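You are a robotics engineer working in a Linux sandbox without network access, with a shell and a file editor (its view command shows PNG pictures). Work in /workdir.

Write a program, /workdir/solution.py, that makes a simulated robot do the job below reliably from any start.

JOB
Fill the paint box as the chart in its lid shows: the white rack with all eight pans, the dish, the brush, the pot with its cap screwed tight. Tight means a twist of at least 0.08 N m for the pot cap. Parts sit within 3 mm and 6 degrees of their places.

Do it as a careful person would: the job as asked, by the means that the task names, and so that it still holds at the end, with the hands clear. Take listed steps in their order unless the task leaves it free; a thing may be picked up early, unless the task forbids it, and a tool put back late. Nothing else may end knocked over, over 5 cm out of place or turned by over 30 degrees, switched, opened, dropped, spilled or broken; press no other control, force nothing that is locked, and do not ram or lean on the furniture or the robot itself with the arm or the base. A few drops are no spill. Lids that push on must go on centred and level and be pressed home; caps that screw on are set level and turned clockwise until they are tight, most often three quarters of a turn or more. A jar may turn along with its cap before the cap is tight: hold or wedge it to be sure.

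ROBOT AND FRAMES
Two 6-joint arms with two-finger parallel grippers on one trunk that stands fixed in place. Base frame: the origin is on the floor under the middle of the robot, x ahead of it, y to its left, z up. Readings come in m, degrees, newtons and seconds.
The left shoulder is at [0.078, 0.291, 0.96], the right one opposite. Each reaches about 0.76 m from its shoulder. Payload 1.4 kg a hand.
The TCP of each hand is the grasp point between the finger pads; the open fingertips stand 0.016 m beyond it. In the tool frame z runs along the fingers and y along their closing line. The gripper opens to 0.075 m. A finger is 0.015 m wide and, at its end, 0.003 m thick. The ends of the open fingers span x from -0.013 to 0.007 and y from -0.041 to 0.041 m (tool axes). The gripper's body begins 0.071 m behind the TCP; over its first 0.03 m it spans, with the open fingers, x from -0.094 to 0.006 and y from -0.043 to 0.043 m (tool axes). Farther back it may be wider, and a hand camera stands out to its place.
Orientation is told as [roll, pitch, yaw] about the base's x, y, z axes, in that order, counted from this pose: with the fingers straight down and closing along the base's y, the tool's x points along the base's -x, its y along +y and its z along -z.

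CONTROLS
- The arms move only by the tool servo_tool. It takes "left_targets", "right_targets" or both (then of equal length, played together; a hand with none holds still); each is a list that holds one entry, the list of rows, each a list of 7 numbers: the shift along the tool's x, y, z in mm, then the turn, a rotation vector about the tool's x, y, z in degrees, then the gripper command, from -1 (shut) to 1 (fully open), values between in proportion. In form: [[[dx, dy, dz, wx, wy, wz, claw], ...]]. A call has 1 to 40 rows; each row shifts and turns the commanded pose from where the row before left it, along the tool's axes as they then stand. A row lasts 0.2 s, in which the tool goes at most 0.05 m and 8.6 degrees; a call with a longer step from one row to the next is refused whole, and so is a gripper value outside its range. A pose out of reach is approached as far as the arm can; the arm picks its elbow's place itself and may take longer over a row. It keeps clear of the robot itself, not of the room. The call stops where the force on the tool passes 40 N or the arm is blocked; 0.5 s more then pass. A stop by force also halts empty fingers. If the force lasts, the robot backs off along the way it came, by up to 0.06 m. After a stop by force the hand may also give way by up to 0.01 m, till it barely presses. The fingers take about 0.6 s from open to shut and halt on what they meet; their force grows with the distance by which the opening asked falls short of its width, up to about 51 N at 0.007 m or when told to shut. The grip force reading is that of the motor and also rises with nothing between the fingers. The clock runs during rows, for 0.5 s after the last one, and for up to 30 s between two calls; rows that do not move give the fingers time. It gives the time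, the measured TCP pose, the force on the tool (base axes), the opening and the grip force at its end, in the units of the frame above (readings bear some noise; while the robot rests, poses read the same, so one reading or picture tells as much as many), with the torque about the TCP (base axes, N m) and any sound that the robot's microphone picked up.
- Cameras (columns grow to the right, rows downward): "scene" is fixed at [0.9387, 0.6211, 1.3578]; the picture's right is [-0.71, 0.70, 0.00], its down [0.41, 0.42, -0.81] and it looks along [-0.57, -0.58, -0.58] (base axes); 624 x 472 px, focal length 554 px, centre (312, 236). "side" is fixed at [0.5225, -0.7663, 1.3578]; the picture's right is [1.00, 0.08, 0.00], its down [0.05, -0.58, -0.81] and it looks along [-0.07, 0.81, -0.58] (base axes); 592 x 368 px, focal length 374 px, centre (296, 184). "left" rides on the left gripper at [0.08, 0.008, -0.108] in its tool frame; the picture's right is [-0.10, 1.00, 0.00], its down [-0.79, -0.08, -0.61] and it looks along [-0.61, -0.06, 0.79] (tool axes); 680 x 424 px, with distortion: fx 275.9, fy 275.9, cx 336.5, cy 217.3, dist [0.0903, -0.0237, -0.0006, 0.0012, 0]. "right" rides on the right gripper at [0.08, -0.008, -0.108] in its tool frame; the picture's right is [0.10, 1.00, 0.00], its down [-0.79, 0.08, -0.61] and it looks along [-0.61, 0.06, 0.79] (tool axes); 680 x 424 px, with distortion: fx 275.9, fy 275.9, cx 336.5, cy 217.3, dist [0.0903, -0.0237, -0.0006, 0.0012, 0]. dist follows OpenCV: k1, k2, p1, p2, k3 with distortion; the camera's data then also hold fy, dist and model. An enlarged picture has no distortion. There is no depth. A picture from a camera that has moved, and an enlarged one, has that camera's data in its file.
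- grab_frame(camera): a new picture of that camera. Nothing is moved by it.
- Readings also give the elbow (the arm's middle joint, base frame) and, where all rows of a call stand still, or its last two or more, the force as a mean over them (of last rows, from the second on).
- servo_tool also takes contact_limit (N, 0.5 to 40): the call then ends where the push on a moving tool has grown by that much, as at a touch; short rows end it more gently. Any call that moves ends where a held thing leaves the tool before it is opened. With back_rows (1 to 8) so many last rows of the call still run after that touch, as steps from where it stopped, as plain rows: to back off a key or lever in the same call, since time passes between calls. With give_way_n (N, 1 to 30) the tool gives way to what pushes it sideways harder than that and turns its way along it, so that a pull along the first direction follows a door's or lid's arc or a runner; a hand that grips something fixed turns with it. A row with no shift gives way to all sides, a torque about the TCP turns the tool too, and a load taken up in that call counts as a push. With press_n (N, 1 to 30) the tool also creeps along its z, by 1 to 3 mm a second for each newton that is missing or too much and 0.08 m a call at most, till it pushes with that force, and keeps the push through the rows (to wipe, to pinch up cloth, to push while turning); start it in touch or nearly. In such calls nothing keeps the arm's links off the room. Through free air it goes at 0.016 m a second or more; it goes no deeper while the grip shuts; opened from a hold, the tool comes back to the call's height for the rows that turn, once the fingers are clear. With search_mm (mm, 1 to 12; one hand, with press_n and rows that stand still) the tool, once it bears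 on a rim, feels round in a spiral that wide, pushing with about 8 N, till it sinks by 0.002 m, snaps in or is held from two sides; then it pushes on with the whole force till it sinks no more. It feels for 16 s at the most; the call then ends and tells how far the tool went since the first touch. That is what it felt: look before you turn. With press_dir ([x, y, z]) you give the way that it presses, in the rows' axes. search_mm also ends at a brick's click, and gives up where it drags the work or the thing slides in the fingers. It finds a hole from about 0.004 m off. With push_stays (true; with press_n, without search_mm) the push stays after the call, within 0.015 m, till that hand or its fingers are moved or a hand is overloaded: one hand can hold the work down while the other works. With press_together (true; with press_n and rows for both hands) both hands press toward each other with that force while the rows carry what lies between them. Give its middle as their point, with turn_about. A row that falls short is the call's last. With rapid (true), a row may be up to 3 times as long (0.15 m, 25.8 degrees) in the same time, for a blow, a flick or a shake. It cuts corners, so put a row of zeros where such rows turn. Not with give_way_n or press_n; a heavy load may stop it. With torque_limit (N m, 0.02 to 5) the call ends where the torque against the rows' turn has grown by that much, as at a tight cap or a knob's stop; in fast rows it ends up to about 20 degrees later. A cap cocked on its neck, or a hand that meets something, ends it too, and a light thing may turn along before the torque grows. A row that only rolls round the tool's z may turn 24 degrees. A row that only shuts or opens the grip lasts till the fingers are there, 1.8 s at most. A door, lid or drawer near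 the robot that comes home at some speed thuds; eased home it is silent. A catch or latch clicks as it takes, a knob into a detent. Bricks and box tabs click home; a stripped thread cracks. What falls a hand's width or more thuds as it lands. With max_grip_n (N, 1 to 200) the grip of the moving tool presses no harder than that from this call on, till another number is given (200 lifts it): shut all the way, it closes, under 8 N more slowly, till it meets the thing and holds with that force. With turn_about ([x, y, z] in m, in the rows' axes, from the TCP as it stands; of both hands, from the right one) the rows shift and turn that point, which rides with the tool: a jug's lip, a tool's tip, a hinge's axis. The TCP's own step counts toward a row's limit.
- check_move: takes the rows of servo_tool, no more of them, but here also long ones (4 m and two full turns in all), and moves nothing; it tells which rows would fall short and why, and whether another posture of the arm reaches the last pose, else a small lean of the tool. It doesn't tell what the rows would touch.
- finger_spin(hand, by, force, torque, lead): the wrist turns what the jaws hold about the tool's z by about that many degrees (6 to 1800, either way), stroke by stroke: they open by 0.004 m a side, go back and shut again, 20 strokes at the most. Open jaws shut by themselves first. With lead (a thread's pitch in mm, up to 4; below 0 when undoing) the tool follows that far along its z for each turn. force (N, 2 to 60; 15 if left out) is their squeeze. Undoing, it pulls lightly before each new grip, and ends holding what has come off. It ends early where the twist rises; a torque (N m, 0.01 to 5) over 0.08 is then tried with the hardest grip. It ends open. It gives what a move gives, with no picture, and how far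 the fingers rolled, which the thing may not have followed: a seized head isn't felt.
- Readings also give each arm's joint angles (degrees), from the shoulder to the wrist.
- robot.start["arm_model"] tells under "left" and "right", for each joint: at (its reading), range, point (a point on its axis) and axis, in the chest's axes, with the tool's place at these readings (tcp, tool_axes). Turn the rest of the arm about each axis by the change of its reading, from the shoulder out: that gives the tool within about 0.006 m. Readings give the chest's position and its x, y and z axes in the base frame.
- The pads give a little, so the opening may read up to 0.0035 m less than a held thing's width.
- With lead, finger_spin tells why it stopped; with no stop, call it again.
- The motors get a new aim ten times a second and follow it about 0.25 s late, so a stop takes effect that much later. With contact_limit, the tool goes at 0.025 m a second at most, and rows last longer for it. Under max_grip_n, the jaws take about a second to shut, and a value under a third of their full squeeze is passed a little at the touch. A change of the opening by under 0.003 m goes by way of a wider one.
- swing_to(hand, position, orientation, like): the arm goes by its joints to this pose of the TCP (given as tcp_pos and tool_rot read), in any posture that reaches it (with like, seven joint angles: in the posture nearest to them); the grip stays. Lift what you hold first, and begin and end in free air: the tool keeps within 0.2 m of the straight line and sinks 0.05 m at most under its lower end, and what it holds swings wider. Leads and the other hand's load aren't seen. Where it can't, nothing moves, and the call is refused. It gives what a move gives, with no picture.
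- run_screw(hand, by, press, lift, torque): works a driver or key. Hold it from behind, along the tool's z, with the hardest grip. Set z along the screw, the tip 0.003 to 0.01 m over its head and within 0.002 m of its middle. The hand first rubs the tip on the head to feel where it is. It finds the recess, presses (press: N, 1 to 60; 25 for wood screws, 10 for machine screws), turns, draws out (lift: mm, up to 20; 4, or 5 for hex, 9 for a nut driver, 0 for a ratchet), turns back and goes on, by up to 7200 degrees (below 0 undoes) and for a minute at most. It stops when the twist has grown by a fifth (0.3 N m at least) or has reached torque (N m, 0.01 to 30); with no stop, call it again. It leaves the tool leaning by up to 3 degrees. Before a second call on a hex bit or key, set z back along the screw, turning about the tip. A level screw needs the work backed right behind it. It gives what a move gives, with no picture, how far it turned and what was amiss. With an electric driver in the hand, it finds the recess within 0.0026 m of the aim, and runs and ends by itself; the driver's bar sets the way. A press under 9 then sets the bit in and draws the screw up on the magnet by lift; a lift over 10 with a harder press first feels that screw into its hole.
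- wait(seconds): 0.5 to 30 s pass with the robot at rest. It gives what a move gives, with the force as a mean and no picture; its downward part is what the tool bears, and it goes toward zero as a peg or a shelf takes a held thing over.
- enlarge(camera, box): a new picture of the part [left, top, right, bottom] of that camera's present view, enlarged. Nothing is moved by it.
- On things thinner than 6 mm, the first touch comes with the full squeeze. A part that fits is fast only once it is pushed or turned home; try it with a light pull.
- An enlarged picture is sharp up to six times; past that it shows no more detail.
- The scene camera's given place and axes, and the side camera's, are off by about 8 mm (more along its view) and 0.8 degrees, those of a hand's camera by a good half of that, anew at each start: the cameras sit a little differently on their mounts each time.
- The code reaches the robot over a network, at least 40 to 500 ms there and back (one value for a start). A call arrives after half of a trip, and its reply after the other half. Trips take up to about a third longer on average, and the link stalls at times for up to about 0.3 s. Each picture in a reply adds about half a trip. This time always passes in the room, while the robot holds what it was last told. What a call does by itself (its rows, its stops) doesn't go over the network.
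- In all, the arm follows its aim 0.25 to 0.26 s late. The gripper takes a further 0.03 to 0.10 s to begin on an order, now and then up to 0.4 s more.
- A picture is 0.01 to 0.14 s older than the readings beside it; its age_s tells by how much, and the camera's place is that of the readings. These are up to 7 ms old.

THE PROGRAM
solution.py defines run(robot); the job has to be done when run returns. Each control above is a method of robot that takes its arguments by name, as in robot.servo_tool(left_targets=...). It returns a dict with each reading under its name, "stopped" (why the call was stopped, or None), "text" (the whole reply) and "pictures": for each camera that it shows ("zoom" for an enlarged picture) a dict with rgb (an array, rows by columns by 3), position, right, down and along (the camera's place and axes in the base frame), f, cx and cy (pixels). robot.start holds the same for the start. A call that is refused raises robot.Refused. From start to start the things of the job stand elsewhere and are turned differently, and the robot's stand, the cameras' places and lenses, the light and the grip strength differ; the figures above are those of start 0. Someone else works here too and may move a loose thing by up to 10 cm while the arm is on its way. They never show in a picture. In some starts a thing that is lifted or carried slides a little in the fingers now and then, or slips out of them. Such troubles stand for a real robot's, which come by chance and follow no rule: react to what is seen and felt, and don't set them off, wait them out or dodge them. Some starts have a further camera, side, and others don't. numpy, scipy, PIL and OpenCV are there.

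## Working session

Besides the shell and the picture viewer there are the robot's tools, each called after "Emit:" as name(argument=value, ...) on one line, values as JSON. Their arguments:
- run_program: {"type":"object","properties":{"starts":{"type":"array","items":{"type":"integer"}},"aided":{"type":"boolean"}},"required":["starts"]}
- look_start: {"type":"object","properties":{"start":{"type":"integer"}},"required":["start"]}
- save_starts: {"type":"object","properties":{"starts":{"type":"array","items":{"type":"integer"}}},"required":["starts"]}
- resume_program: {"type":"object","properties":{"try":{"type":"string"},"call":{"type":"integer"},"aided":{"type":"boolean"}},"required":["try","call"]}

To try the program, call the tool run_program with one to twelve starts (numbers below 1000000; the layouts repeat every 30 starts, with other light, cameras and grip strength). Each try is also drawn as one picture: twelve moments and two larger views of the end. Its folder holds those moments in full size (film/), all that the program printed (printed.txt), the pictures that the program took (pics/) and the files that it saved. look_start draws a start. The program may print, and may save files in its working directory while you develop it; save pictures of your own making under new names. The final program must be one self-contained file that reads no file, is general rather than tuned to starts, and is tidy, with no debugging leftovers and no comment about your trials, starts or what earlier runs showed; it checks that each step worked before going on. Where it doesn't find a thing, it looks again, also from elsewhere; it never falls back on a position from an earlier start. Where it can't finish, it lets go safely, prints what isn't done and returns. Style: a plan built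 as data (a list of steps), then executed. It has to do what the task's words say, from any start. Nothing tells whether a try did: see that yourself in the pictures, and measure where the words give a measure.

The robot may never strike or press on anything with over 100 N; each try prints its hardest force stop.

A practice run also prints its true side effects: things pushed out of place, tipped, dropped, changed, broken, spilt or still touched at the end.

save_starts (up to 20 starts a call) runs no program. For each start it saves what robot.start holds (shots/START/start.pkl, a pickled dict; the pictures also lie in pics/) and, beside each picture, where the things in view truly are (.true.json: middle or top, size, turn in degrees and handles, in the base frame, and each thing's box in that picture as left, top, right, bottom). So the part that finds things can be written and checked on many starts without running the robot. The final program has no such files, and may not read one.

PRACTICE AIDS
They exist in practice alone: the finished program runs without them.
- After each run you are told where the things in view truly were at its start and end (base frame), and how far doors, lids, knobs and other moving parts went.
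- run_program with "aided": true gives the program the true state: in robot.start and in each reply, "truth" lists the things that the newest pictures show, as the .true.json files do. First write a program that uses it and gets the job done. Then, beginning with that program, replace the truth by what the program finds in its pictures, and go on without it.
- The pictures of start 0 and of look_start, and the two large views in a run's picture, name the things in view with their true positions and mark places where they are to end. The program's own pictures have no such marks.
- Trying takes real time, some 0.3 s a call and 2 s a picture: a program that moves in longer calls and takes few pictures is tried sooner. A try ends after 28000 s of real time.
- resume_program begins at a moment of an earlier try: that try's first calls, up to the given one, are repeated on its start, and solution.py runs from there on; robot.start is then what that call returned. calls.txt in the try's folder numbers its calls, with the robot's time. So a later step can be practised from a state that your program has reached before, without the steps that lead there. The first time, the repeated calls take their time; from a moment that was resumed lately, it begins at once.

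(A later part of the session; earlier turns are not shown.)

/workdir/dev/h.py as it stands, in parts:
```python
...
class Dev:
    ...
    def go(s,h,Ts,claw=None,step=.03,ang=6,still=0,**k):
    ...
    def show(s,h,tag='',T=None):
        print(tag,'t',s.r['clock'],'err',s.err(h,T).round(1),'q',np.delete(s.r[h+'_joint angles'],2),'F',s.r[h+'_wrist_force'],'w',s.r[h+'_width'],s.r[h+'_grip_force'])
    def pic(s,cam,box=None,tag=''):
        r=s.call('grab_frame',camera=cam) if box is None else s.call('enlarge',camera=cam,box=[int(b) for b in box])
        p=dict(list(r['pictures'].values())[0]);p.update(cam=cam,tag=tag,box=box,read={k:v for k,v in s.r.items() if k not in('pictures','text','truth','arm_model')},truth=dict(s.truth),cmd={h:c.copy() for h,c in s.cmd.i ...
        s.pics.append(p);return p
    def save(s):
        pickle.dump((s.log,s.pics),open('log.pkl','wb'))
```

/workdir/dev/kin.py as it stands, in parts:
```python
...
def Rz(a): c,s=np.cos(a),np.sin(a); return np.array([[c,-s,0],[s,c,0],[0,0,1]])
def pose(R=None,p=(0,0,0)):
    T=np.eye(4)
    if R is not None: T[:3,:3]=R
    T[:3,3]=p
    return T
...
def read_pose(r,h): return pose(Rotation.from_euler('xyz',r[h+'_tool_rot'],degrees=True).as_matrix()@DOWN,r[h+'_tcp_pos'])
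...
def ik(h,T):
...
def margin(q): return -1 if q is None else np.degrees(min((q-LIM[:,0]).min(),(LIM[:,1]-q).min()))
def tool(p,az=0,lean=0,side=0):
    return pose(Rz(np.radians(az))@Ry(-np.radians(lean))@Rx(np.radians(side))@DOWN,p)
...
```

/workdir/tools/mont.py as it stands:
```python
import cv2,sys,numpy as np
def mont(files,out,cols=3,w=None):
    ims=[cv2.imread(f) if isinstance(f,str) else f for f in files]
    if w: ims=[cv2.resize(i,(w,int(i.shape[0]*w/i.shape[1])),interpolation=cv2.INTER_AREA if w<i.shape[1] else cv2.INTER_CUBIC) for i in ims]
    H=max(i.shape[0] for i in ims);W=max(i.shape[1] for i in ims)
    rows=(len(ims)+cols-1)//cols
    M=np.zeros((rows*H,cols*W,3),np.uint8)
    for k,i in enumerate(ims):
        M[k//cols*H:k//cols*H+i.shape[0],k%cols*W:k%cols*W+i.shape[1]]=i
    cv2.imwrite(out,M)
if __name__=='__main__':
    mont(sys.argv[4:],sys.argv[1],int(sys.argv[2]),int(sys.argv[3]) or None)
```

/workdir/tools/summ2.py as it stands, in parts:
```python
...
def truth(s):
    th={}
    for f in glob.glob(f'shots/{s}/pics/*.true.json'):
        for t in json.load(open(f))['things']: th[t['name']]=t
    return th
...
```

```bash
cd /workdir; python3 tools/mont.py view/a.png 1 1360 runs/003_start3/pics/002_right.png; cat > tools/j1.py <<'E'
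import sys,pickle; sys.path.insert(0,'dev')
from kin import *
log,pics=pickle.load(open(sys.argv[1]+'/log.pkl','rb'))
h='right'
for n,k,r,c in log:
    if n in('servo_tool','wait'):
        q=np.degrees(ik(h,read_pose(r,h)));qc=np.degrees(ik(h,c[h]))
        print(qc.round(2),q.round(2),(q-qc).round(2))
E
python3 tools/j1.py runs/003_start3 | head -44
```

```text
[25.83 56.86 46.86 67.26 94.34 25.49] [26.05 55.74 48.02 67.31 93.82 25.91] [ 0.22 -1.12  1.17  0.04 -0.52  0.42]
[25.83 56.86 46.86 67.26 94.34 25.49] [26.04 55.77 47.91 67.39 93.84 26.  ] [ 0.21 -1.09  1.06  0.12 -0.5   0.51]
[25.83 56.86 46.86 67.26 94.34 25.49] [26.03 55.81 47.85 67.42 93.84 25.99] [ 0.2  -1.06  0.99  0.15 -0.5   0.5 ]
[25.83 56.86 46.86 67.26 94.34 25.49] [26.01 55.89 47.69 67.49 93.83 25.97] [ 0.18 -0.97  0.83  0.23 -0.51  0.48]
[25.78 57.22 46.18 67.58 94.33 25.44] [25.99 56.24 47.08 67.39 93.78 25.92] [ 0.2  -0.98  0.9  -0.19 -0.55  0.48]
[25.73 57.59 45.49 67.89 94.32 25.39] [25.97 56.85 46.06 67.57 93.77 25.88] [ 0.23 -0.74  0.57 -0.32 -0.55  0.49]
[25.68 57.96 44.79 68.22 94.32 25.34] [25.98 57.1  45.68 67.53 93.86 25.88] [ 0.3  -0.86  0.89 -0.69 -0.45  0.54]
[25.64 58.34 44.07 68.56 94.31 25.29] [25.91 57.28 45.19 67.7  93.81 25.8 ] [ 0.28 -1.07  1.12 -0.85 -0.5   0.51]
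[25.59 58.73 43.33 68.9  94.3  25.25] [25.89 57.71 44.42 68.04 93.8  25.78] [ 0.31 -1.03  1.09 -0.87 -0.5   0.54]
[25.54 59.13 42.57 69.26 94.29 25.2 ] [25.88 58.27 43.12 68.68 93.84 25.76] [ 0.34 -0.86  0.55 -0.58 -0.45  0.56]
[25.59 58.73 43.33 68.9  94.3  25.25] [25.86 58.13 43.44 68.5  93.84 25.74] [ 0.27 -0.6   0.11 -0.4  -0.46  0.5 ]
[25.64 58.34 44.07 68.56 94.31 25.29] [25.89 57.88 44.23 68.32 93.88 25.7 ] [ 0.25 -0.46  0.16 -0.24 -0.43  0.41]
[25.68 57.96 44.79 68.22 94.32 25.34] [25.89 57.83 45.23 68.13 93.85 25.76] [ 0.21 -0.13  0.44 -0.09 -0.47  0.42]
[25.73 57.59 45.49 67.89 94.32 25.39] [25.97 57.82 45.42 68.17 93.85 25.76] [ 0.24  0.23 -0.07  0.28 -0.48  0.37]
[25.78 57.22 46.18 67.58 94.33 25.44] [25.88 57.82 45.74 68.07 93.84 25.69] [ 0.1   0.6  -0.44  0.5  -0.5   0.25]
[25.83 56.86 46.86 67.26 94.34 25.49] [25.96 57.66 46.85 67.57 93.84 25.7 ] [ 0.13  0.79 -0.01  0.31 -0.5   0.21]
[25.88 56.51 47.52 66.96 94.35 25.54] [25.89 57.52 47.49 67.2  93.89 25.73] [ 0.01  1.01 -0.02  0.24 -0.46  0.19]
[25.93 56.16 48.16 66.66 94.35 25.59] [26.06 57.35 47.78 67.04 93.8  25.7 ] [ 0.13  1.18 -0.39  0.38 -0.56  0.11]
[25.98 55.82 48.8  66.37 94.36 25.64] [25.94 57.22 48.17 66.91 93.84 25.69] [-0.04  1.4  -0.63  0.54 -0.52  0.05]
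[26.03 55.49 49.43 66.08 94.37 25.69] [26.01 56.95 48.8  66.64 93.79 25.66] [-0.03  1.46 -0.63  0.56 -0.58 -0.03]
[25.98 55.82 48.8  66.37 94.36 25.64] [26.   57.06 48.64 66.74 93.9  25.76] [ 0.02  1.23 -0.16  0.37 -0.47  0.12]
[25.93 56.16 48.16 66.66 94.35 25.59] [25.94 57.05 48.63 66.71 93.8  25.69] [ 0.01  0.89  0.46  0.05 -0.56  0.1 ]
[25.88 56.51 47.52 66.96 94.35 25.54] [25.92 56.96 48.06 66.61 93.84 25.72] [ 0.04  0.45  0.54 -0.35 -0.51  0.18]
[25.83 56.86 46.86 67.26 94.34 25.49] [25.89 57.12 46.69 67.15 93.83 25.64] [ 0.05  0.26 -0.17 -0.11 -0.51  0.15]
[25.93 57.04 46.52 67.43 94.36 25.59] [26.01 57.12 46.66 67.18 93.85 25.77] [ 0.08  0.08  0.14 -0.24 -0.51  0.18]
[26.04 57.22 46.18 67.59 94.37 25.69] [26.04 57.16 46.59 67.21 93.83 25.69] [-0.   -0.07  0.41 -0.38 -0.54 -0.  ]
[26.14 57.4  45.84 67.76 94.39 25.79] [26.09 57.13 46.36 67.25 93.84 25.72] [-0.05 -0.27  0.52 -0.52 -0.55 -0.07]
[26.24 57.59 45.49 67.94 94.4  25.89] [26.12 57.15 46.32 67.27 93.84 25.76] [-0.12 -0.44  0.84 -0.67 -0.56 -0.13]
[26.34 57.78 45.13 68.11 94.42 25.99] [26.19 57.33 45.6  67.73 93.9  25.82] [-0.15 -0.45  0.47 -0.38 -0.52 -0.17]
[26.44 57.97 44.77 68.29 94.43 26.09] [26.23 57.3  45.24 67.81 93.95 25.83] [-0.21 -0.67  0.46 -0.47 -0.49 -0.26]
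[26.34 57.78 45.13 68.11 94.42 25.99] [26.18 57.22 45.36 67.72 93.85 25.78] [-0.16 -0.56  0.23 -0.39 -0.57 -0.22]
[26.24 57.59 45.49 67.94 94.4  25.89] [26.01 57.29 45.2  67.8  93.84 25.71] [-0.23 -0.3  -0.28 -0.14 -0.57 -0.18]
[26.14 57.4  45.84 67.76 94.39 25.79] [26.16 57.26 45.33 67.75 93.93 25.76] [ 0.02 -0.15 -0.5  -0.01 -0.45 -0.03]
[26.04 57.22 46.18 67.59 94.37 25.69] [26.13 57.16 45.53 67.64 93.93 25.74] [ 0.1  -0.06 -0.65  0.05 -0.44  0.05]
[25.93 57.04 46.52 67.43 94.36 25.59] [26.01 57.19 45.86 67.69 93.84 25.75] [ 0.08  0.15 -0.66  0.26 -0.51  0.16]
[25.83 56.86 46.86 67.26 94.34 25.49] [25.9  57.1  46.59 67.63 93.88 25.68] [ 0.07  0.24 -0.27  0.37 -0.46  0.19]
[25.73 56.69 47.19 67.1  94.32 25.39] [25.91 57.08 46.67 67.57 93.88 25.69] [ 0.18  0.39 -0.52  0.47 -0.44  0.31]
[25.63 56.51 47.51 66.94 94.31 25.29] [25.9  57.08 46.88 67.49 93.93 25.69] [ 0.27  0.56 -0.63  0.55 -0.38  0.4 ]
[25.52 56.34 47.83 66.78 94.29 25.18] [25.85 56.86 47.87 67.04 93.88 25.66] [ 0.32  0.51  0.03  0.25 -0.41  0.48]
[25.42 56.17 48.15 66.63 94.27 25.08] [25.78 57.03 47.72 67.14 93.92 25.6 ] [ 0.36  0.86 -0.43  0.51 -0.36  0.52]
[25.52 56.34 47.83 66.78 94.29 25.18] [25.79 57.08 47.65 67.16 93.92 25.61] [ 0.26  0.74 -0.19  0.38 -0.37  0.42]
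[25.63 56.51 47.51 66.94 94.31 25.29] [25.81 57.12 47.56 67.21 93.92 25.63] [ 0.18  0.6   0.05  0.27 -0.39  0.34]
[25.73 56.69 47.19 67.1  94.32 25.39] [25.85 57.08 47.4  67.1  93.97 25.65] [ 0.13  0.39  0.21  0.   -0.36  0.27]
[25.83 56.86 46.86 67.26 94.34 25.49] [25.87 57.13 47.24 67.17 93.86 25.57] [ 0.04  0.27  0.38 -0.1  -0.48  0.08]
```

View /workdir/view/a.png

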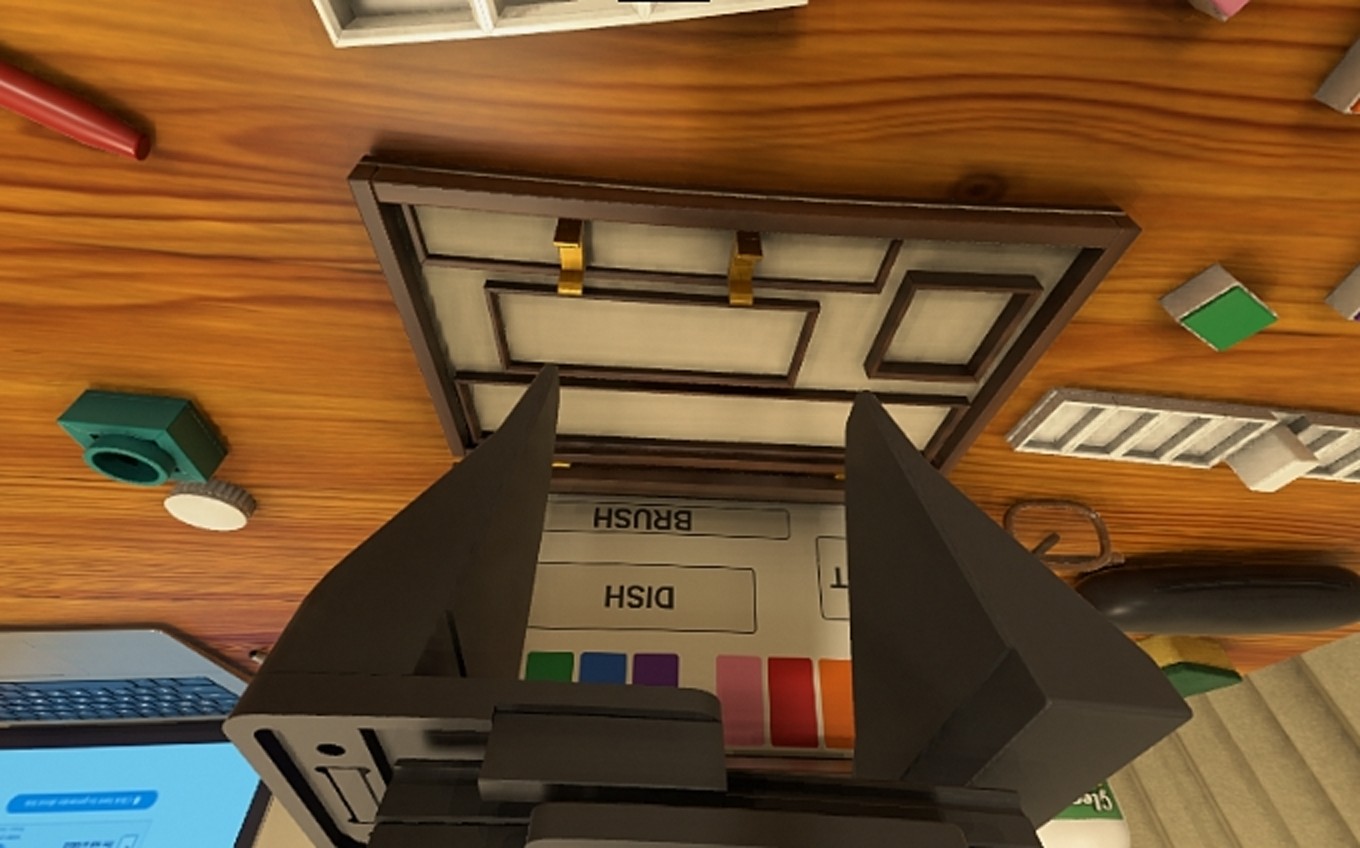

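```bash
cd /workdir; cat >> dev/h.py <<'E'
def proj(p,X):
    X=np.atleast_2d(X)-p['position'];z=X@p['along']
    return np.c_[p['f']*(X@p['right'])/z+p['cx'],p['f']*(X@p['down'])/z+p['cy']]
def boxfor(p,t,pad=.012,asp=None):
    s=np.array(t['size'])/2+pad
    C=np.array([[a,b,c] for a in(-1,1) for b in(-1,1) for c in(-1,1)])*s@Rz(np.radians(t['yaw'])).T+t['centre']
    u=proj(p,C);lo,hi=u.min(0),u.max(0);H,W=p['rgb'].shape[:2]
    c=(lo+hi)/2;k=max((hi-lo)[0]/W,(hi-lo)[1]/H,1/6);k=min(k,1);e=np.array([W,H])*k/2
    c=np.clip(c,e,[W,H]-e)
    return [*(c-e),*(c+e)]
E
cat > solution.py <<'E'
import sys; sys.path.insert(0,'/workdir/dev')
from h import *
def run(robot):
    d=Dev(robot)
    for cam in ('scene','side'):
        p=robot.start['pictures'][cam]
        for n in ('paint box','pan rack','mixing dish','paint brush','water pot','pot cap','green paint pan'):
            d.pic(cam,boxfor(p,d.truth[n]),n)
    d.save()
E
```

```text
(no output)
```

Emit:
run_program(starts=[2,3,4,11,15], aided=true)

```text
start 2: the program ran to its end; ended at 3 s after 14 calls; force stops 0; side effects: none; picture: runs/004_start2/film.png
truly, at the start (base frame, m): paint box middle [0.441, -0.133, 0.773], turned -87.0 degrees; pan rack middle [0.506, 0.195, 0.774], turned -93.0 degrees; yellow paint pan middle [0.305, 0.052, 0.768], turned 84.0 degrees; orange paint pan middle [0.468, 0.048, 0.768], turned 37.0 degrees; red paint pan middle [0.403, 0.181, 0.768], turned 14.0 degrees; pink paint pan middle [0.311, -0.082, 0.768], turned -121.0 degrees; purple paint pan middle [0.397, 0.041, 0.768], turned -71.0 degrees; blue paint pan middle [0.348, 0.236, 0.768], turned -56.0 degrees; green paint pan middle [0.363, 0.109, 0.768], turned 168.0 degrees; black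 paint pan middle [0.419, 0.088, 0.768], turned 127.0 degrees; mixing dish middle [0.62, -0.341, 0.768], turned -60.0 degrees; water pot middle [0.473, -0.363, 0.774], turned 79.0 degrees; paint brush middle [0.382, -0.4, 0.766], turned -94.0 degrees; pot cap middle [0.471, -0.44, 0.766], turned -14.0 degrees; paint box lid middle [0.553, -0.128, 0.836], turned to 110.0 degrees (shut 0.0, open 110.0); gold star middle [0.39, -0.54, 0.782], turned -91.0 degrees
truly, at the end (base frame, m): paint box middle [0.441, -0.133, 0.773], turned -87.0 degrees; pan rack middle [0.506, 0.195, 0.774], turned -93.0 degrees; yellow paint pan middle [0.305, 0.052, 0.768], turned 84.0 degrees; orange paint pan middle [0.468, 0.048, 0.768], turned 37.0 degrees; red paint pan middle [0.403, 0.181, 0.768], turned 14.0 degrees; pink paint pan middle [0.311, -0.082, 0.768], turned -121.0 degrees; purple paint pan middle [0.397, 0.041, 0.768], turned -71.0 degrees; blue paint pan middle [0.348, 0.236, 0.768], turned -56.0 degrees; green paint pan middle [0.363, 0.109, 0.768], turned 168.0 degrees; black paint pan middle [0.419, 0.088, 0.768], turned 127.0 degrees; mixing dish middle [0.62, -0.341, 0.768], turned -60.0 degrees; water pot middle [0.473, -0.363, 0.774], turned 79.0 degrees; paint brush middle [0.382, -0.4, 0.766], turned -94.0 degrees; pot cap middle [0.471, -0.44, 0.766], turned -14.0 degrees; paint box lid middle [0.553, -0.128, 0.836], turned to 110.0 degrees (shut 0.0, open 110.0); gold star middle [0.39, -0.54, 0.782], turned -91.0 degrees
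truly, parts that move: paint box lid turns from 0 (shut) to 110 (open) degrees: 110 at the start, 110 to 110 on the way, 110 at the end

start 3: the program ran to its end; ended at 4 s after 14 calls; force stops 0; side effects: none; picture: runs/004_start3/film.png
truly, at the start (base frame, m): paint box middle [0.551, -0.056, 0.773], turned -89.0 degrees; pan rack middle [0.59, 0.209, 0.774], turned -93.0 degrees; yellow paint pan middle [0.472, 0.221, 0.768], turned -59.0 degrees; orange paint pan middle [0.432, 0.108, 0.768], turned -85.0 degrees; red paint pan middle [0.432, 0.308, 0.768], turned 147.0 degrees; pink paint pan middle [0.415, 0.04, 0.768], turned 156.0 degrees; purple paint pan middle [0.497, 0.178, 0.768], turned -80.0 degrees; blue paint pan middle [0.497, 0.268, 0.768], turned 62.0 degrees; green paint pan middle [0.516, 0.127, 0.768], turned -26.0 degrees; black paint pan middle [0.453, 0.168, 0.768], turned 14.0 degrees; mixing dish middle [0.425, -0.117, 0.768], turned -80.0 degrees; water pot middle [0.627, -0.318, 0.774], turned -4.0 degrees; paint brush middle [0.454, -0.313, 0.766], turned -118.0 degrees; pot cap middle [0.691, -0.325, 0.766], turned -81.0 degrees; paint box lid middle [0.664, -0.054, 0.836], turned to 110.0 degrees (shut 0.0, open 110.0)
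truly, at the end (base frame, m): paint box middle [0.551, -0.056, 0.773], turned -89.0 degrees; pan rack middle [0.59, 0.209, 0.774], turned -93.0 degrees; yellow paint pan middle [0.472, 0.221, 0.768], turned -59.0 degrees; orange paint pan middle [0.432, 0.108, 0.768], turned -85.0 degrees; red paint pan middle [0.432, 0.308, 0.768], turned 147.0 degrees; pink paint pan middle [0.415, 0.04, 0.768], turned 156.0 degrees; purple paint pan middle [0.497, 0.178, 0.768], turned -80.0 degrees; blue paint pan middle [0.497, 0.268, 0.768], turned 62.0 degrees; green paint pan middle [0.516, 0.127, 0.768], turned -26.0 degrees; black paint pan middle [0.453, 0.168, 0.768], turned 14.0 degrees; mixing dish middle [0.425, -0.117, 0.768], turned -80.0 degrees; water pot middle [0.627, -0.318, 0.774], turned -4.0 degrees; paint brush middle [0.454, -0.313, 0.766], turned -118.0 degrees; pot cap middle [0.691, -0.325, 0.766], turned -81.0 degrees; paint box lid middle [0.664, -0.054, 0.836], turned to 110.0 degrees (shut 0.0, open 110.0)
truly, parts that move: paint box lid turns from 0 (shut) to 110 (open) degrees: 110 at the start, 110 to 110 on the way, 110 at the end

start 4: the program ran to its end; ended at 11 s after 14 calls; force stops 0; side effects: none; picture: runs/004_start4/film.png
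truly, at the start (base frame, m): paint box middle [0.459, 0.016, 0.773], turned -90.0 degrees; pan rack middle [0.49, 0.301, 0.774], turned -89.0 degrees; yellow paint pan middle [0.371, 0.387, 0.768], turned 148.0 degrees; orange paint pan middle [0.324, 0.26, 0.768], turned 34.0 degrees; red paint pan middle [0.548, 0.419, 0.768], turned 0.0 degrees; pink paint pan middle [0.392, 0.19, 0.768], turned -62.0 degrees; purple paint pan middle [0.318, 0.369, 0.768], turned 27.0 degrees; blue paint pan middle [0.379, 0.323, 0.768], turned 21.0 degrees; green paint pan middle [0.385, 0.255, 0.768], turned -31.0 degrees; black paint pan middle [0.337, 0.087, 0.768], turned 15.0 degrees; mixing dish middle [0.463, -0.225, 0.768], turned 74.0 degrees; water pot middle [0.341, -0.003, 0.774], turned 76.0 degrees; paint brush middle [0.339, -0.191, 0.766], turned -96.0 degrees; pot cap middle [0.573, -0.218, 0.766], turned -65.0 degrees; paint box lid middle [0.572, 0.017, 0.836], turned to 110.0 degrees (shut 0.0, open 110.0); folded glasses middle [0.578, 0.22, 0.781], turned -86.0 degrees
truly, at the end (base frame, m): paint box middle [0.459, 0.016, 0.773], turned -90.0 degrees; pan rack middle [0.49, 0.301, 0.774], turned -89.0 degrees; yellow paint pan middle [0.371, 0.387, 0.768], turned 148.0 degrees; orange paint pan middle [0.324, 0.26, 0.768], turned 34.0 degrees; red paint pan middle [0.548, 0.419, 0.768], turned 0.0 degrees; pink paint pan middle [0.392, 0.19, 0.768], turned -62.0 degrees; purple paint pan middle [0.318, 0.369, 0.768], turned 27.0 degrees; blue paint pan middle [0.379, 0.323, 0.768], turned 21.0 degrees; green paint pan middle [0.385, 0.255, 0.768], turned -31.0 degrees; black paint pan middle [0.337, 0.087, 0.768], turned 15.0 degrees; mixing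 dish middle [0.463, -0.225, 0.768], turned 74.0 degrees; water pot middle [0.341, -0.003, 0.774], turned 76.0 degrees; paint brush middle [0.339, -0.191, 0.766], turned -96.0 degrees; pot cap middle [0.573, -0.218, 0.766], turned -65.0 degrees; paint box lid middle [0.572, 0.017, 0.836], turned to 110.0 degrees (shut 0.0, open 110.0); folded glasses middle [0.578, 0.22, 0.781], turned -86.0 degrees
truly, parts that move: paint box lid turns from 0 (shut) to 110 (open) degrees: 110 at the start, 110 to 110 on the way, 110 at the end

start 11: the program ran to its end; ended at 4 s after 14 calls; force stops 0; side effects: none; picture: runs/004_start11/film.png
truly, at the start (base frame, m): paint box middle [0.459, -0.141, 0.773], turned -87.0 degrees; pan rack middle [0.491, 0.144, 0.774], turned -85.0 degrees; yellow paint pan middle [0.333, -0.104, 0.768], turned 61.0 degrees; orange paint pan middle [0.413, 0.197, 0.768], turned -114.0 degrees; red paint pan middle [0.322, -0.043, 0.768], turned -162.0 degrees; pink paint pan middle [0.347, 0.254, 0.768], turned 1.0 degrees; purple paint pan middle [0.31, 0.036, 0.768], turned 18.0 degrees; blue paint pan middle [0.356, 0.204, 0.768], turned -179.0 degrees; green paint pan middle [0.377, 0.034, 0.768], turned -21.0 degrees; black paint pan middle [0.405, 0.103, 0.768], turned 99.0 degrees; mixing dish middle [0.494, -0.365, 0.768], turned -80.0 degrees; water pot middle [0.416, -0.36, 0.774], turned 38.0 degrees; paint brush middle [0.341, -0.321, 0.766], turned -104.0 degrees; pot cap middle [0.568, -0.368, 0.766], turned 158.0 degrees; paint box lid middle [0.572, -0.136, 0.836], turned to 110.0 degrees (shut 0.0, open 110.0); folded glasses middle [0.578, 0.07, 0.781], turned -86.0 degrees
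truly, at the end (base frame, m): paint box middle [0.459, -0.141, 0.773], turned -87.0 degrees; pan rack middle [0.491, 0.144, 0.774], turned -85.0 degrees; yellow paint pan middle [0.333, -0.104, 0.768], turned 61.0 degrees; orange paint pan middle [0.413, 0.197, 0.768], turned -114.0 degrees; red paint pan middle [0.322, -0.043, 0.768], turned -162.0 degrees; pink paint pan middle [0.347, 0.254, 0.768], turned 1.0 degrees; purple paint pan middle [0.31, 0.036, 0.768], turned 18.0 degrees; blue paint pan middle [0.356, 0.204, 0.768], turned -179.0 degrees; green paint pan middle [0.377, 0.034, 0.768], turned -21.0 degrees; black paint pan middle [0.405, 0.103, 0.768], turned 99.0 degrees; mixing dish middle [0.494, -0.365, 0.768], turned -80.0 degrees; water pot middle [0.416, -0.36, 0.774], turned 38.0 degrees; paint brush middle [0.341, -0.321, 0.766], turned -104.0 degrees; pot cap middle [0.568, -0.368, 0.766], turned 158.0 degrees; paint box lid middle [0.572, -0.136, 0.836], turned to 110.0 degrees (shut 0.0, open 110.0); folded glasses middle [0.578, 0.07, 0.781], turned -86.0 degrees
truly, parts that move: paint box lid turns from 0 (shut) to 110 (open) degrees: 110 at the start, 110 to 110 on the way, 110 at the end

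start 15: the program ran to its end; ended at 5 s after 14 calls; force stops 0; side effects: none; picture: runs/004_start15/film.png
truly, at the start (base frame, m): paint box middle [0.499, -0.007, 0.773], turned -88.0 degrees; pan rack middle [0.551, 0.297, 0.774], turned -82.0 degrees; yellow paint pan middle [0.439, 0.215, 0.768], turned -99.0 degrees; orange paint pan middle [0.476, 0.162, 0.768], turned -137.0 degrees; red paint pan middle [0.38, 0.041, 0.768], turned -141.0 degrees; pink paint pan middle [0.375, 0.208, 0.768], turned 31.0 degrees; purple paint pan middle [0.474, 0.284, 0.768], turned 0.0 degrees; blue paint pan middle [0.358, 0.361, 0.768], turned 94.0 degrees; green paint pan middle [0.358, 0.157, 0.768], turned -57.0 degrees; black paint pan middle [0.379, -0.012, 0.768], turned -81.0 degrees; mixing dish middle [0.657, -0.303, 0.768], turned 127.0 degrees; water pot middle [0.361, -0.183, 0.774], turned -97.0 degrees; paint brush middle [0.482, -0.239, 0.766], turned -111.0 degrees; pot cap middle [0.378, -0.106, 0.766], turned -154.0 degrees; paint box lid middle [0.612, -0.002, 0.836], turned to 110.0 degrees (shut 0.0, open 110.0); folded glasses middle [0.628, 0.17, 0.781], turned -86.0 degrees
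truly, at the end (base frame, m): paint box middle [0.499, -0.007, 0.773], turned -88.0 degrees; pan rack middle [0.551, 0.297, 0.774], turned -82.0 degrees; yellow paint pan middle [0.439, 0.215, 0.768], turned -99.0 degrees; orange paint pan middle [0.476, 0.162, 0.768], turned -137.0 degrees; red paint pan middle [0.38, 0.041, 0.768], turned -141.0 degrees; pink paint pan middle [0.375, 0.208, 0.768], turned 31.0 degrees; purple paint pan middle [0.474, 0.284, 0.768], turned 0.0 degrees; blue paint pan middle [0.358, 0.361, 0.768], turned 94.0 degrees; green paint pan middle [0.358, 0.157, 0.768], turned -57.0 degrees; black paint pan middle [0.379, -0.012, 0.768], turned -81.0 degrees; mixing dish middle [0.657, -0.303, 0.768], turned 127.0 degrees; water pot middle [0.361, -0.183, 0.774], turned -97.0 degrees; paint brush middle [0.482, -0.239, 0.766], turned -111.0 degrees; pot cap middle [0.378, -0.106, 0.766], turned -154.0 degrees; paint box lid middle [0.612, -0.002, 0.836], turned to 110.0 degrees (shut 0.0, open 110.0); folded glasses middle [0.628, 0.17, 0.781], turned -86.0 degrees
truly, parts that move: paint box lid turns from 0 (shut) to 110 (open) degrees: 110 at the start, 110 to 110 on the way, 110 at the end
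```

```bash
cd /workdir; ls -ld --time-style=full-iso runs/*; ls -l --time-style=full-iso runs/*/log.pkl; python3 tools/mont.py view/a.png 3 0 runs/*_start{2,11,15}/pics/00[1]_zoom.png runs/*_start{2,11,15}/pics/00[2]_zoom.png runs/*_start{2,11,15}/pics/00[4]_zoom.png
```

```text
drwxr-xr-x 4 agent agent 4096 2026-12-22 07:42:00.955838460 +0000 runs/002_start3
drwxr-xr-x 4 agent agent 4096 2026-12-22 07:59:27.795876721 +0000 runs/003_start3
drwxr-xr-x 4 agent agent 4096 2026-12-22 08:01:11.143880498 +0000 runs/004_start11
drwxr-xr-x 4 agent agent 4096 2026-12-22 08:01:12.103880533 +0000 runs/004_start15
drwxr-xr-x 4 agent agent 4096 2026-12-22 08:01:09.335880432 +0000 runs/004_start2
drwxr-xr-x 4 agent agent 4096 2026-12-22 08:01:12.103880533 +0000 runs/004_start3
drwxr-xr-x 4 agent agent 4096 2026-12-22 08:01:39.791881545 +0000 runs/004_start4
-rw-r--r-- 1 agent agent 54126949 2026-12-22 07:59:20.783876465 +0000 runs/003_start3/log.pkl
-rw-r--r-- 1 agent agent 10817700 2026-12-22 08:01:05.003989199 +0000 runs/004_start11/log.pkl
-rw-r--r-- 1 agent agent 10817696 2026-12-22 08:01:06.196567848 +0000 runs/004_start15/log.pkl
-rw-r--r-- 1 agent agent 10817622 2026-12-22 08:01:02.663880188 +0000 runs/004_start2/log.pkl
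-rw-r--r-- 1 agent agent 10815492 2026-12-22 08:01:05.535880293 +0000 runs/004_start3/log.pkl
-rw-r--r-- 1 agent agent 10817696 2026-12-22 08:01:33.715881323 +0000 runs/004_start4/log.pkl
```

View /workdir/view/a.png

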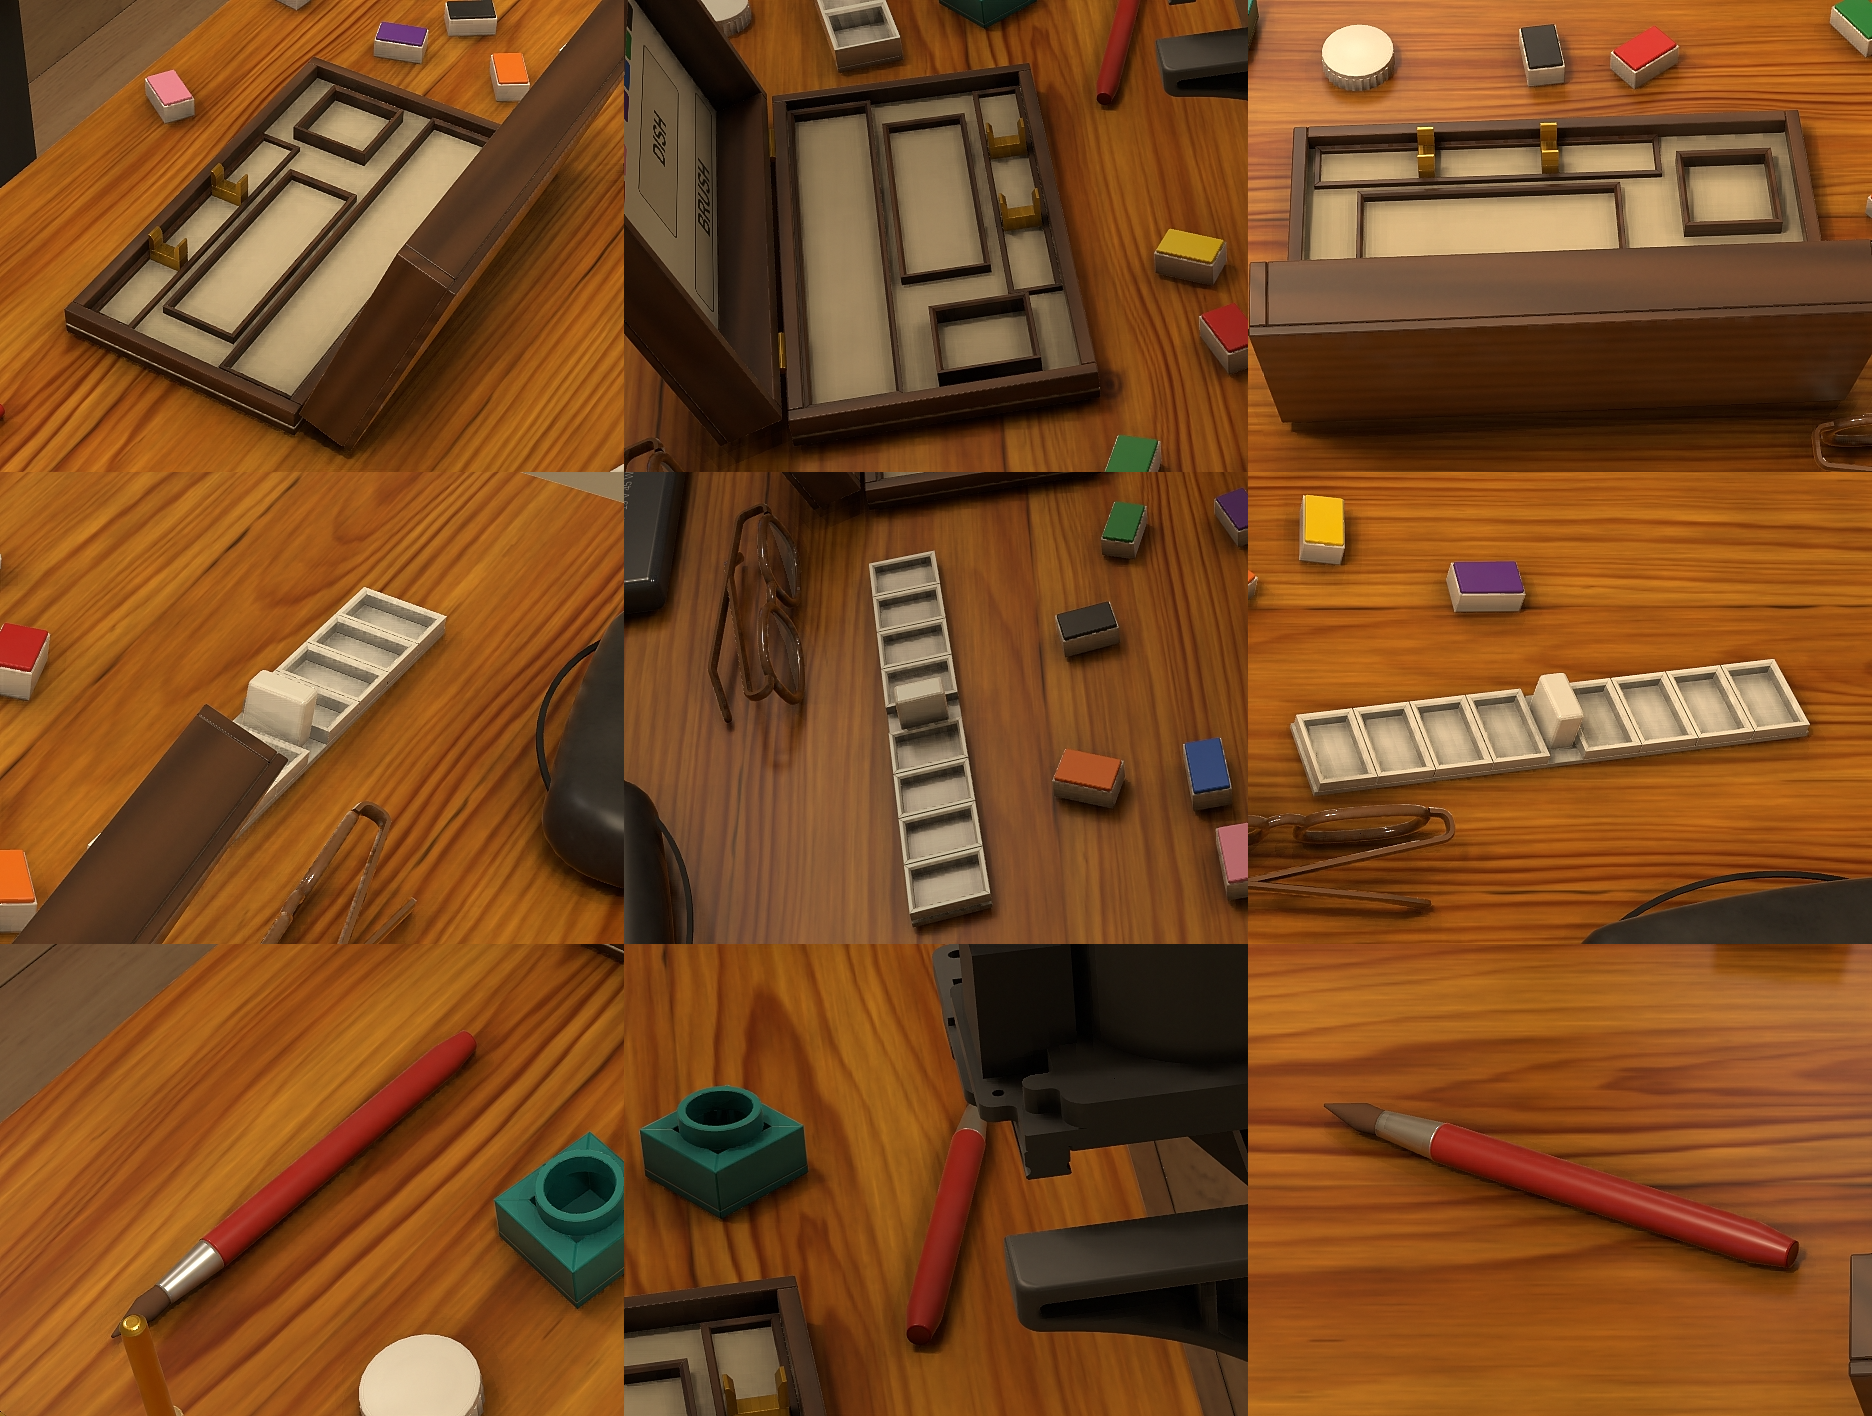

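```bash
cd /workdir; cat > tools/rect.py <<'E'
import sys,pickle,cv2; sys.path.insert(0,'dev');sys.path.insert(0,'tools')
from h import *
from mont import mont
def rect(p,t,z,hx,hy,s=4,grid=10):
    ys,xs=np.mgrid[-hx*s:hx*s,-hy*s:hy*s]/s
    L=np.stack([-ys,-xs,0*xs],-1).reshape(-1,3)*1e-3
    W=L@Rz(np.radians(t['yaw']+90)).T+[t['centre'][0],t['centre'][1],z]
    u=proj(p,W).reshape(*xs.shape,2).astype(np.float32)
    im=cv2.remap(p['rgb'][:,:,::-1],u[...,0],u[...,1],cv2.INTER_CUBIC).copy()
    for v in range(-(hy//grid)*grid,hy,grid):
        x=int((hy-v)*s);cv2.line(im,(x,0),(x,8),(255,255,255));cv2.putText(im,str(v),(x-10,20),0,.35,(255,255,255))
        for w in range(-(hx//grid)*grid,hx,grid): cv2.circle(im,(x,int((hx-w)*s)),1,(255,255,0),-1)
    for v in range(-(hx//grid)*grid,hx,grid):
        y=int((hx-v)*s);cv2.putText(im,str(v),(2,y+4),0,.35,(255,255,255))
    return im
if __name__=='__main__':
    log,P=pickle.load(open('runs/004_start3/log.pkl','rb'))
    a=rect(P[0],P[0]['truth']['paint box'],.770,85,145,5)
    b=rect(P[1],P[0]['truth']['pan rack'],.770,35,145,5)
    cv2.imwrite('view/a.png',np.vstack([a,b]))
E
python3 tools/rect.py
```

```text
(no output)
```

View /workdir/view/a.png

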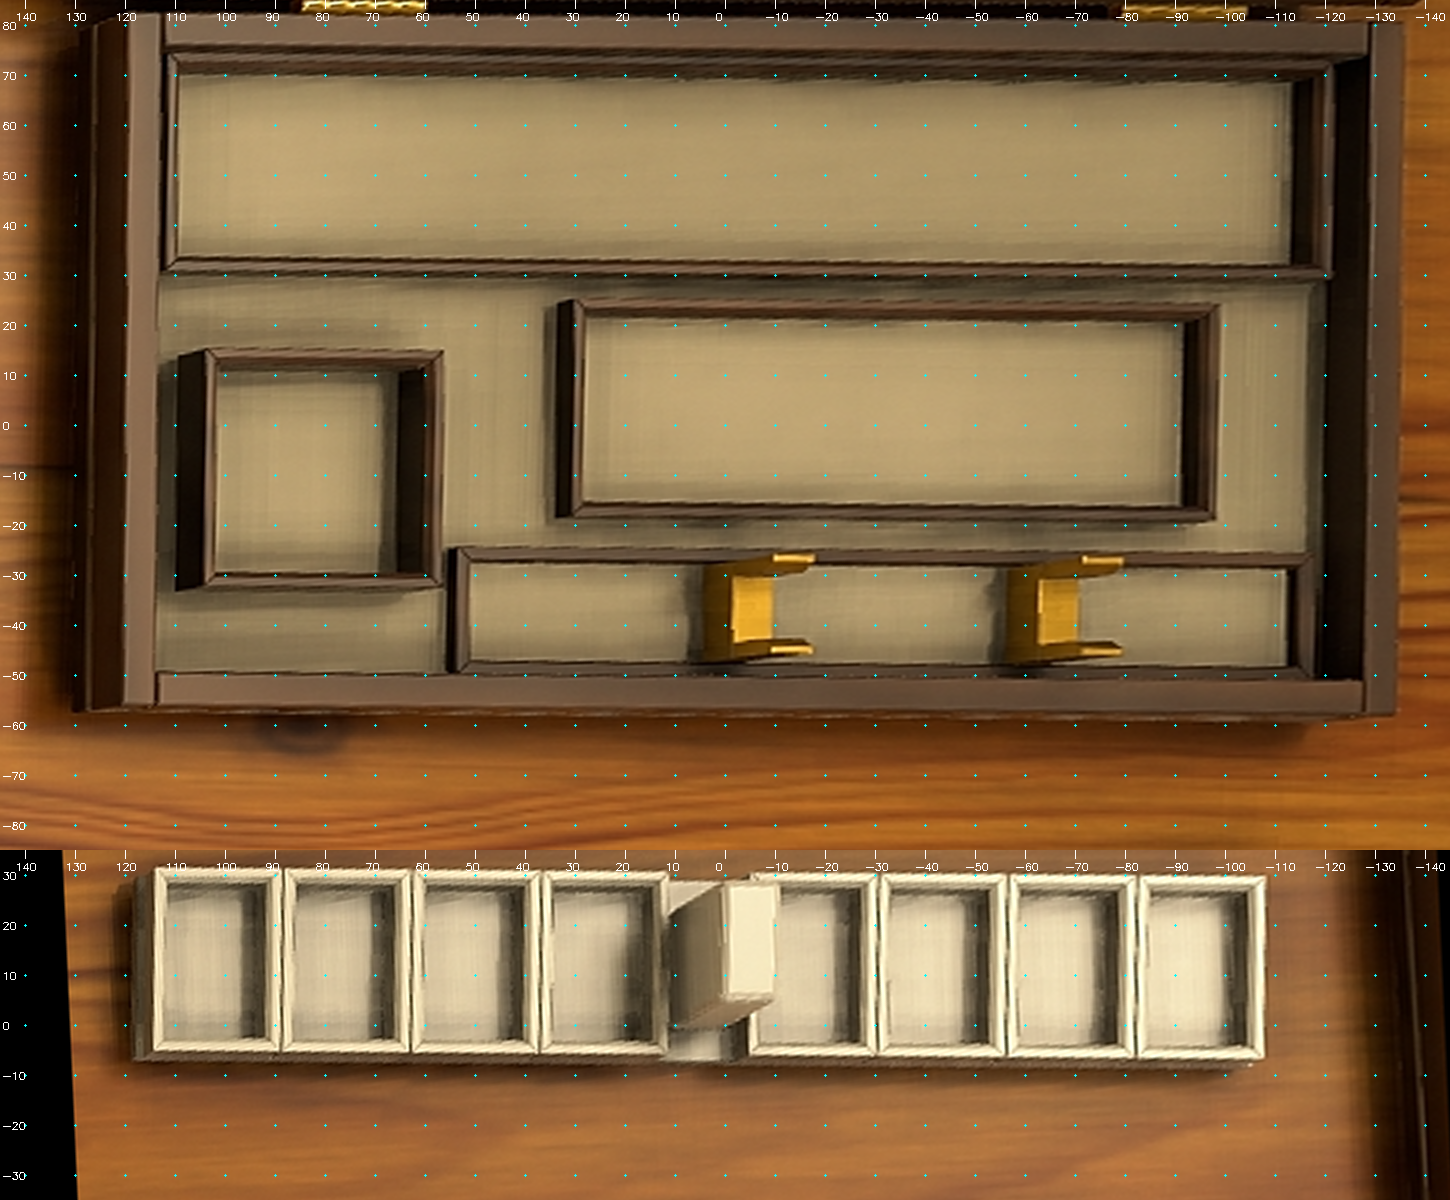

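```bash
cd /workdir; cat > solution.py <<'E'
import sys; sys.path.insert(0,'/workdir/dev')
from h import *
def lookpose(X,az,lean,dist,up=14):
    R=tool((0,0,0),az,lean)[:3,:3]
    a=np.radians(37.5-up);dirn=np.array([-np.sin(a),0,np.cos(a)])
    return pose(R,np.array(X)-R@(np.array([.08,0,-.108])+dirn*dist))
def zoomat(d,h,X,k,tag):
    p=d.pic(h,tag='full');u=proj(p,X)[0];e=np.array([680,424])/k/2
    u=np.clip(u,e,[680,424]-e);return d.pic(h,[*(u-e),*(u+e)],tag)
def run(robot):
    d=Dev(robot)
    t=d.truth
    def at(n,x,y,z): return Rz(np.radians(t[n]['yaw']+90))@[x,y,0]+[*t[n]['centre'][:2],z]
    d.go('left',tool((.35,.35,.92)))
    h='right'
    d.go(h,tool((.40,-.1,.92)))
    for tag,X,az,lean in [('clip',at('paint box',-.049,-.03,.775),0,0),('clip',at('paint box',-.049,-.03,.775),80,0),('potp',at('paint box',-.02,.087,.77),30,0),('pot',at('water pot',0,0,.775),30,-10),('cap',at('pot cap',0,0,.77),0,10),('dish',at('mixing dish',0,0,.77),0,0)]:
        T=lookpose(X,az,lean,.18);print(tag,T[:3,3],margin(ik(h,T)))
        U=T.copy();U[2,3]=.9;V=d.cmd[h].copy();V[2,3]=.9
        d.go(h,[V,U,T]);zoomat(d,h,X,3,tag)
    T=tool((.40,-.2,.88),0,0);d.go(h,T)
    for c in (1,.5,0,-.5,-1):
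        d.go(h,T,claw=c,still=4);d.show(h);d.pic(h,[340-170,200-106,340+170,200+106],'fingers')
    for az,c in ((0,-1),(0,1),(-70,0),(90,0)):
        T=tool((.42,-.15,.85),az,0);d.go(h,T,claw=c,still=3)
        for cam in ('scene','side'):
            d.pic(cam,boxfor(robot.start['pictures'][cam],dict(size=[.2,.2,.2],yaw=0,centre=T[:3,3]+[0,0,.07]),0),'hand')
    d.go(h,tool((.35,-.25,.95)))
    h='left'
    for tag,X,az,lean in [('rack',at('pan rack',0,0,.77),0,0),('rack',at('pan rack',0,.08,.77),0,0),('rack',at('pan rack',0,-.08,.77),0,0),('rack',at('pan rack',0,-.09,.77),-80,0),('pan',at('green paint pan',0,0,.77),0,0)]:
        T=lookpose(X,az,lean,.17);print(tag,T[:3,3],margin(ik(h,T)))
        U=T.copy();U[2,3]=.88;V=d.cmd[h].copy();V[2,3]=.88
        d.go(h,[V,U,T]);zoomat(d,h,X,3,tag)
    d.save()
E
```

```text
(no output)
```

Emit:
run_program(starts=[4], aided=true)

```text
start 4: the program ran to its end; ended at 94 s after 59 calls; force stops 0; side effects: none; picture: runs/005_start4/film.png
truly, at the start (base frame, m): paint box middle [0.459, 0.016, 0.773], turned -90.0 degrees; pan rack middle [0.49, 0.301, 0.774], turned -89.0 degrees; yellow paint pan middle [0.371, 0.387, 0.768], turned 148.0 degrees; orange paint pan middle [0.324, 0.26, 0.768], turned 34.0 degrees; red paint pan middle [0.548, 0.419, 0.768], turned 0.0 degrees; pink paint pan middle [0.392, 0.19, 0.768], turned -62.0 degrees; purple paint pan middle [0.318, 0.369, 0.768], turned 27.0 degrees; blue paint pan middle [0.379, 0.323, 0.768], turned 21.0 degrees; green paint pan middle [0.385, 0.255, 0.768], turned -31.0 degrees; black paint pan middle [0.337, 0.087, 0.768], turned 15.0 degrees; mixing dish middle [0.463, -0.225, 0.768], turned 74.0 degrees; water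 pot middle [0.341, -0.003, 0.774], turned 76.0 degrees; paint brush middle [0.339, -0.191, 0.766], turned -96.0 degrees; pot cap middle [0.573, -0.218, 0.766], turned -65.0 degrees; paint box lid middle [0.572, 0.017, 0.836], turned to 110.0 degrees (shut 0.0, open 110.0); folded glasses middle [0.578, 0.22, 0.781], turned -86.0 degrees
truly, at the end (base frame, m): paint box middle [0.459, 0.016, 0.773], turned -90.0 degrees; pan rack middle [0.49, 0.301, 0.774], turned -89.0 degrees; yellow paint pan middle [0.371, 0.387, 0.768], turned 148.0 degrees; orange paint pan middle [0.324, 0.26, 0.768], turned 34.0 degrees; red paint pan middle [0.548, 0.419, 0.768], turned 0.0 degrees; pink paint pan middle [0.392, 0.19, 0.768], turned -62.0 degrees; purple paint pan middle [0.318, 0.369, 0.768], turned 27.0 degrees; blue paint pan middle [0.379, 0.323, 0.768], turned 21.0 degrees; green paint pan middle [0.385, 0.255, 0.768], turned -31.0 degrees; black paint pan middle [0.337, 0.087, 0.768], turned 15.0 degrees; mixing dish middle [0.463, -0.225, 0.768], turned 74.0 degrees; water pot middle [0.341, -0.003, 0.774], turned 76.0 degrees; paint brush middle [0.339, -0.191, 0.766], turned -96.0 degrees; pot cap middle [0.573, -0.218, 0.766], turned -65.0 degrees; folded glasses middle [0.578, 0.22, 0.781], turned -86.0 degrees; glasses case middle [0.63, 0.4, 0.78], turned -80.0 degrees
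truly, parts that move: paint box lid turns from 0 (shut) to 110 (open) degrees: 110 at the start, 110 to 110 on the way, 110 at the end
clip [ 0.4182 -0.014   0.8321] 18.358422477072324
clip [ 0.4114 -0.0059  0.8321] 18.601190532876032
potp [0.4461 0.1071 0.8271] -1
pot [0.3566 0.006  0.8298] 6.060576440844311
cap [ 0.5712 -0.218   0.8276] 16.789987900459238
dish [ 0.4712 -0.225   0.8271] 27.171928371182286
 t 27.9 err [-62.  177.4  85.3   0.4  -0.4  22.9] q [42.7 37.9 57.2 84.3 89.9 19.8] F [3.3, 2.7, 1.0] w 0.075 0.1
 t 31.0 err [-63.5 176.5  85.3   0.4  -0.3  23. ] q [42.8 37.4 58.2 83.9 89.9 19.8] F [3.2, 2.4, 0.7] w 0.056 0.0
 t 34.0 err [-63.6 176.5  85.4   0.4  -0.3  23. ] q [42.8 37.3 58.2 83.9 89.9 19.8] F [2.8, 3.2, 0.8] w 0.038 0.0
 t 37.1 err [-63.7 176.5  85.5   0.4  -0.3  23. ] q [42.8 37.3 58.2 83.9 89.9 19.8] F [2.8, 3.4, 0.6] w 0.0191 0.0
 t 40.1 err [-63.9 176.6  85.5   0.4  -0.4  23. ] q [42.8 37.3 58.3 83.9 89.9 19.8] F [3.1, 2.2, 1.6] w 0.0 41.3
rack [0.5022 0.301  0.8179] 23.061657582275625
rack [0.5008 0.381  0.8179] 21.598821037193407
rack [0.5036 0.221  0.8179] 20.891229329746665
rack [0.4937 0.199  0.8179] 28.183465355534935
pan [0.3972 0.255  0.8179] 41.003406193975714
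```

```bash
cd /workdir; cat > tools/tags.py <<'E'
import sys,pickle; sys.path.insert(0,'tools')
from mont import mont
import numpy as np
log,P=pickle.load(open(sys.argv[1]+'/log.pkl','rb'))
mont([np.ascontiguousarray(p['rgb'][:,:,::-1]) for p in P if p['tag'] in sys.argv[4:]],sys.argv[2],int(sys.argv[3]))
E
R=$(ls -d runs/* | tail -1); python3 tools/tags.py $R view/a.png 3 clip potp pot cap dish rack pan;python3 tools/tags.py $R view/b.png 3 hand fingers
```

```text
(no output)
```

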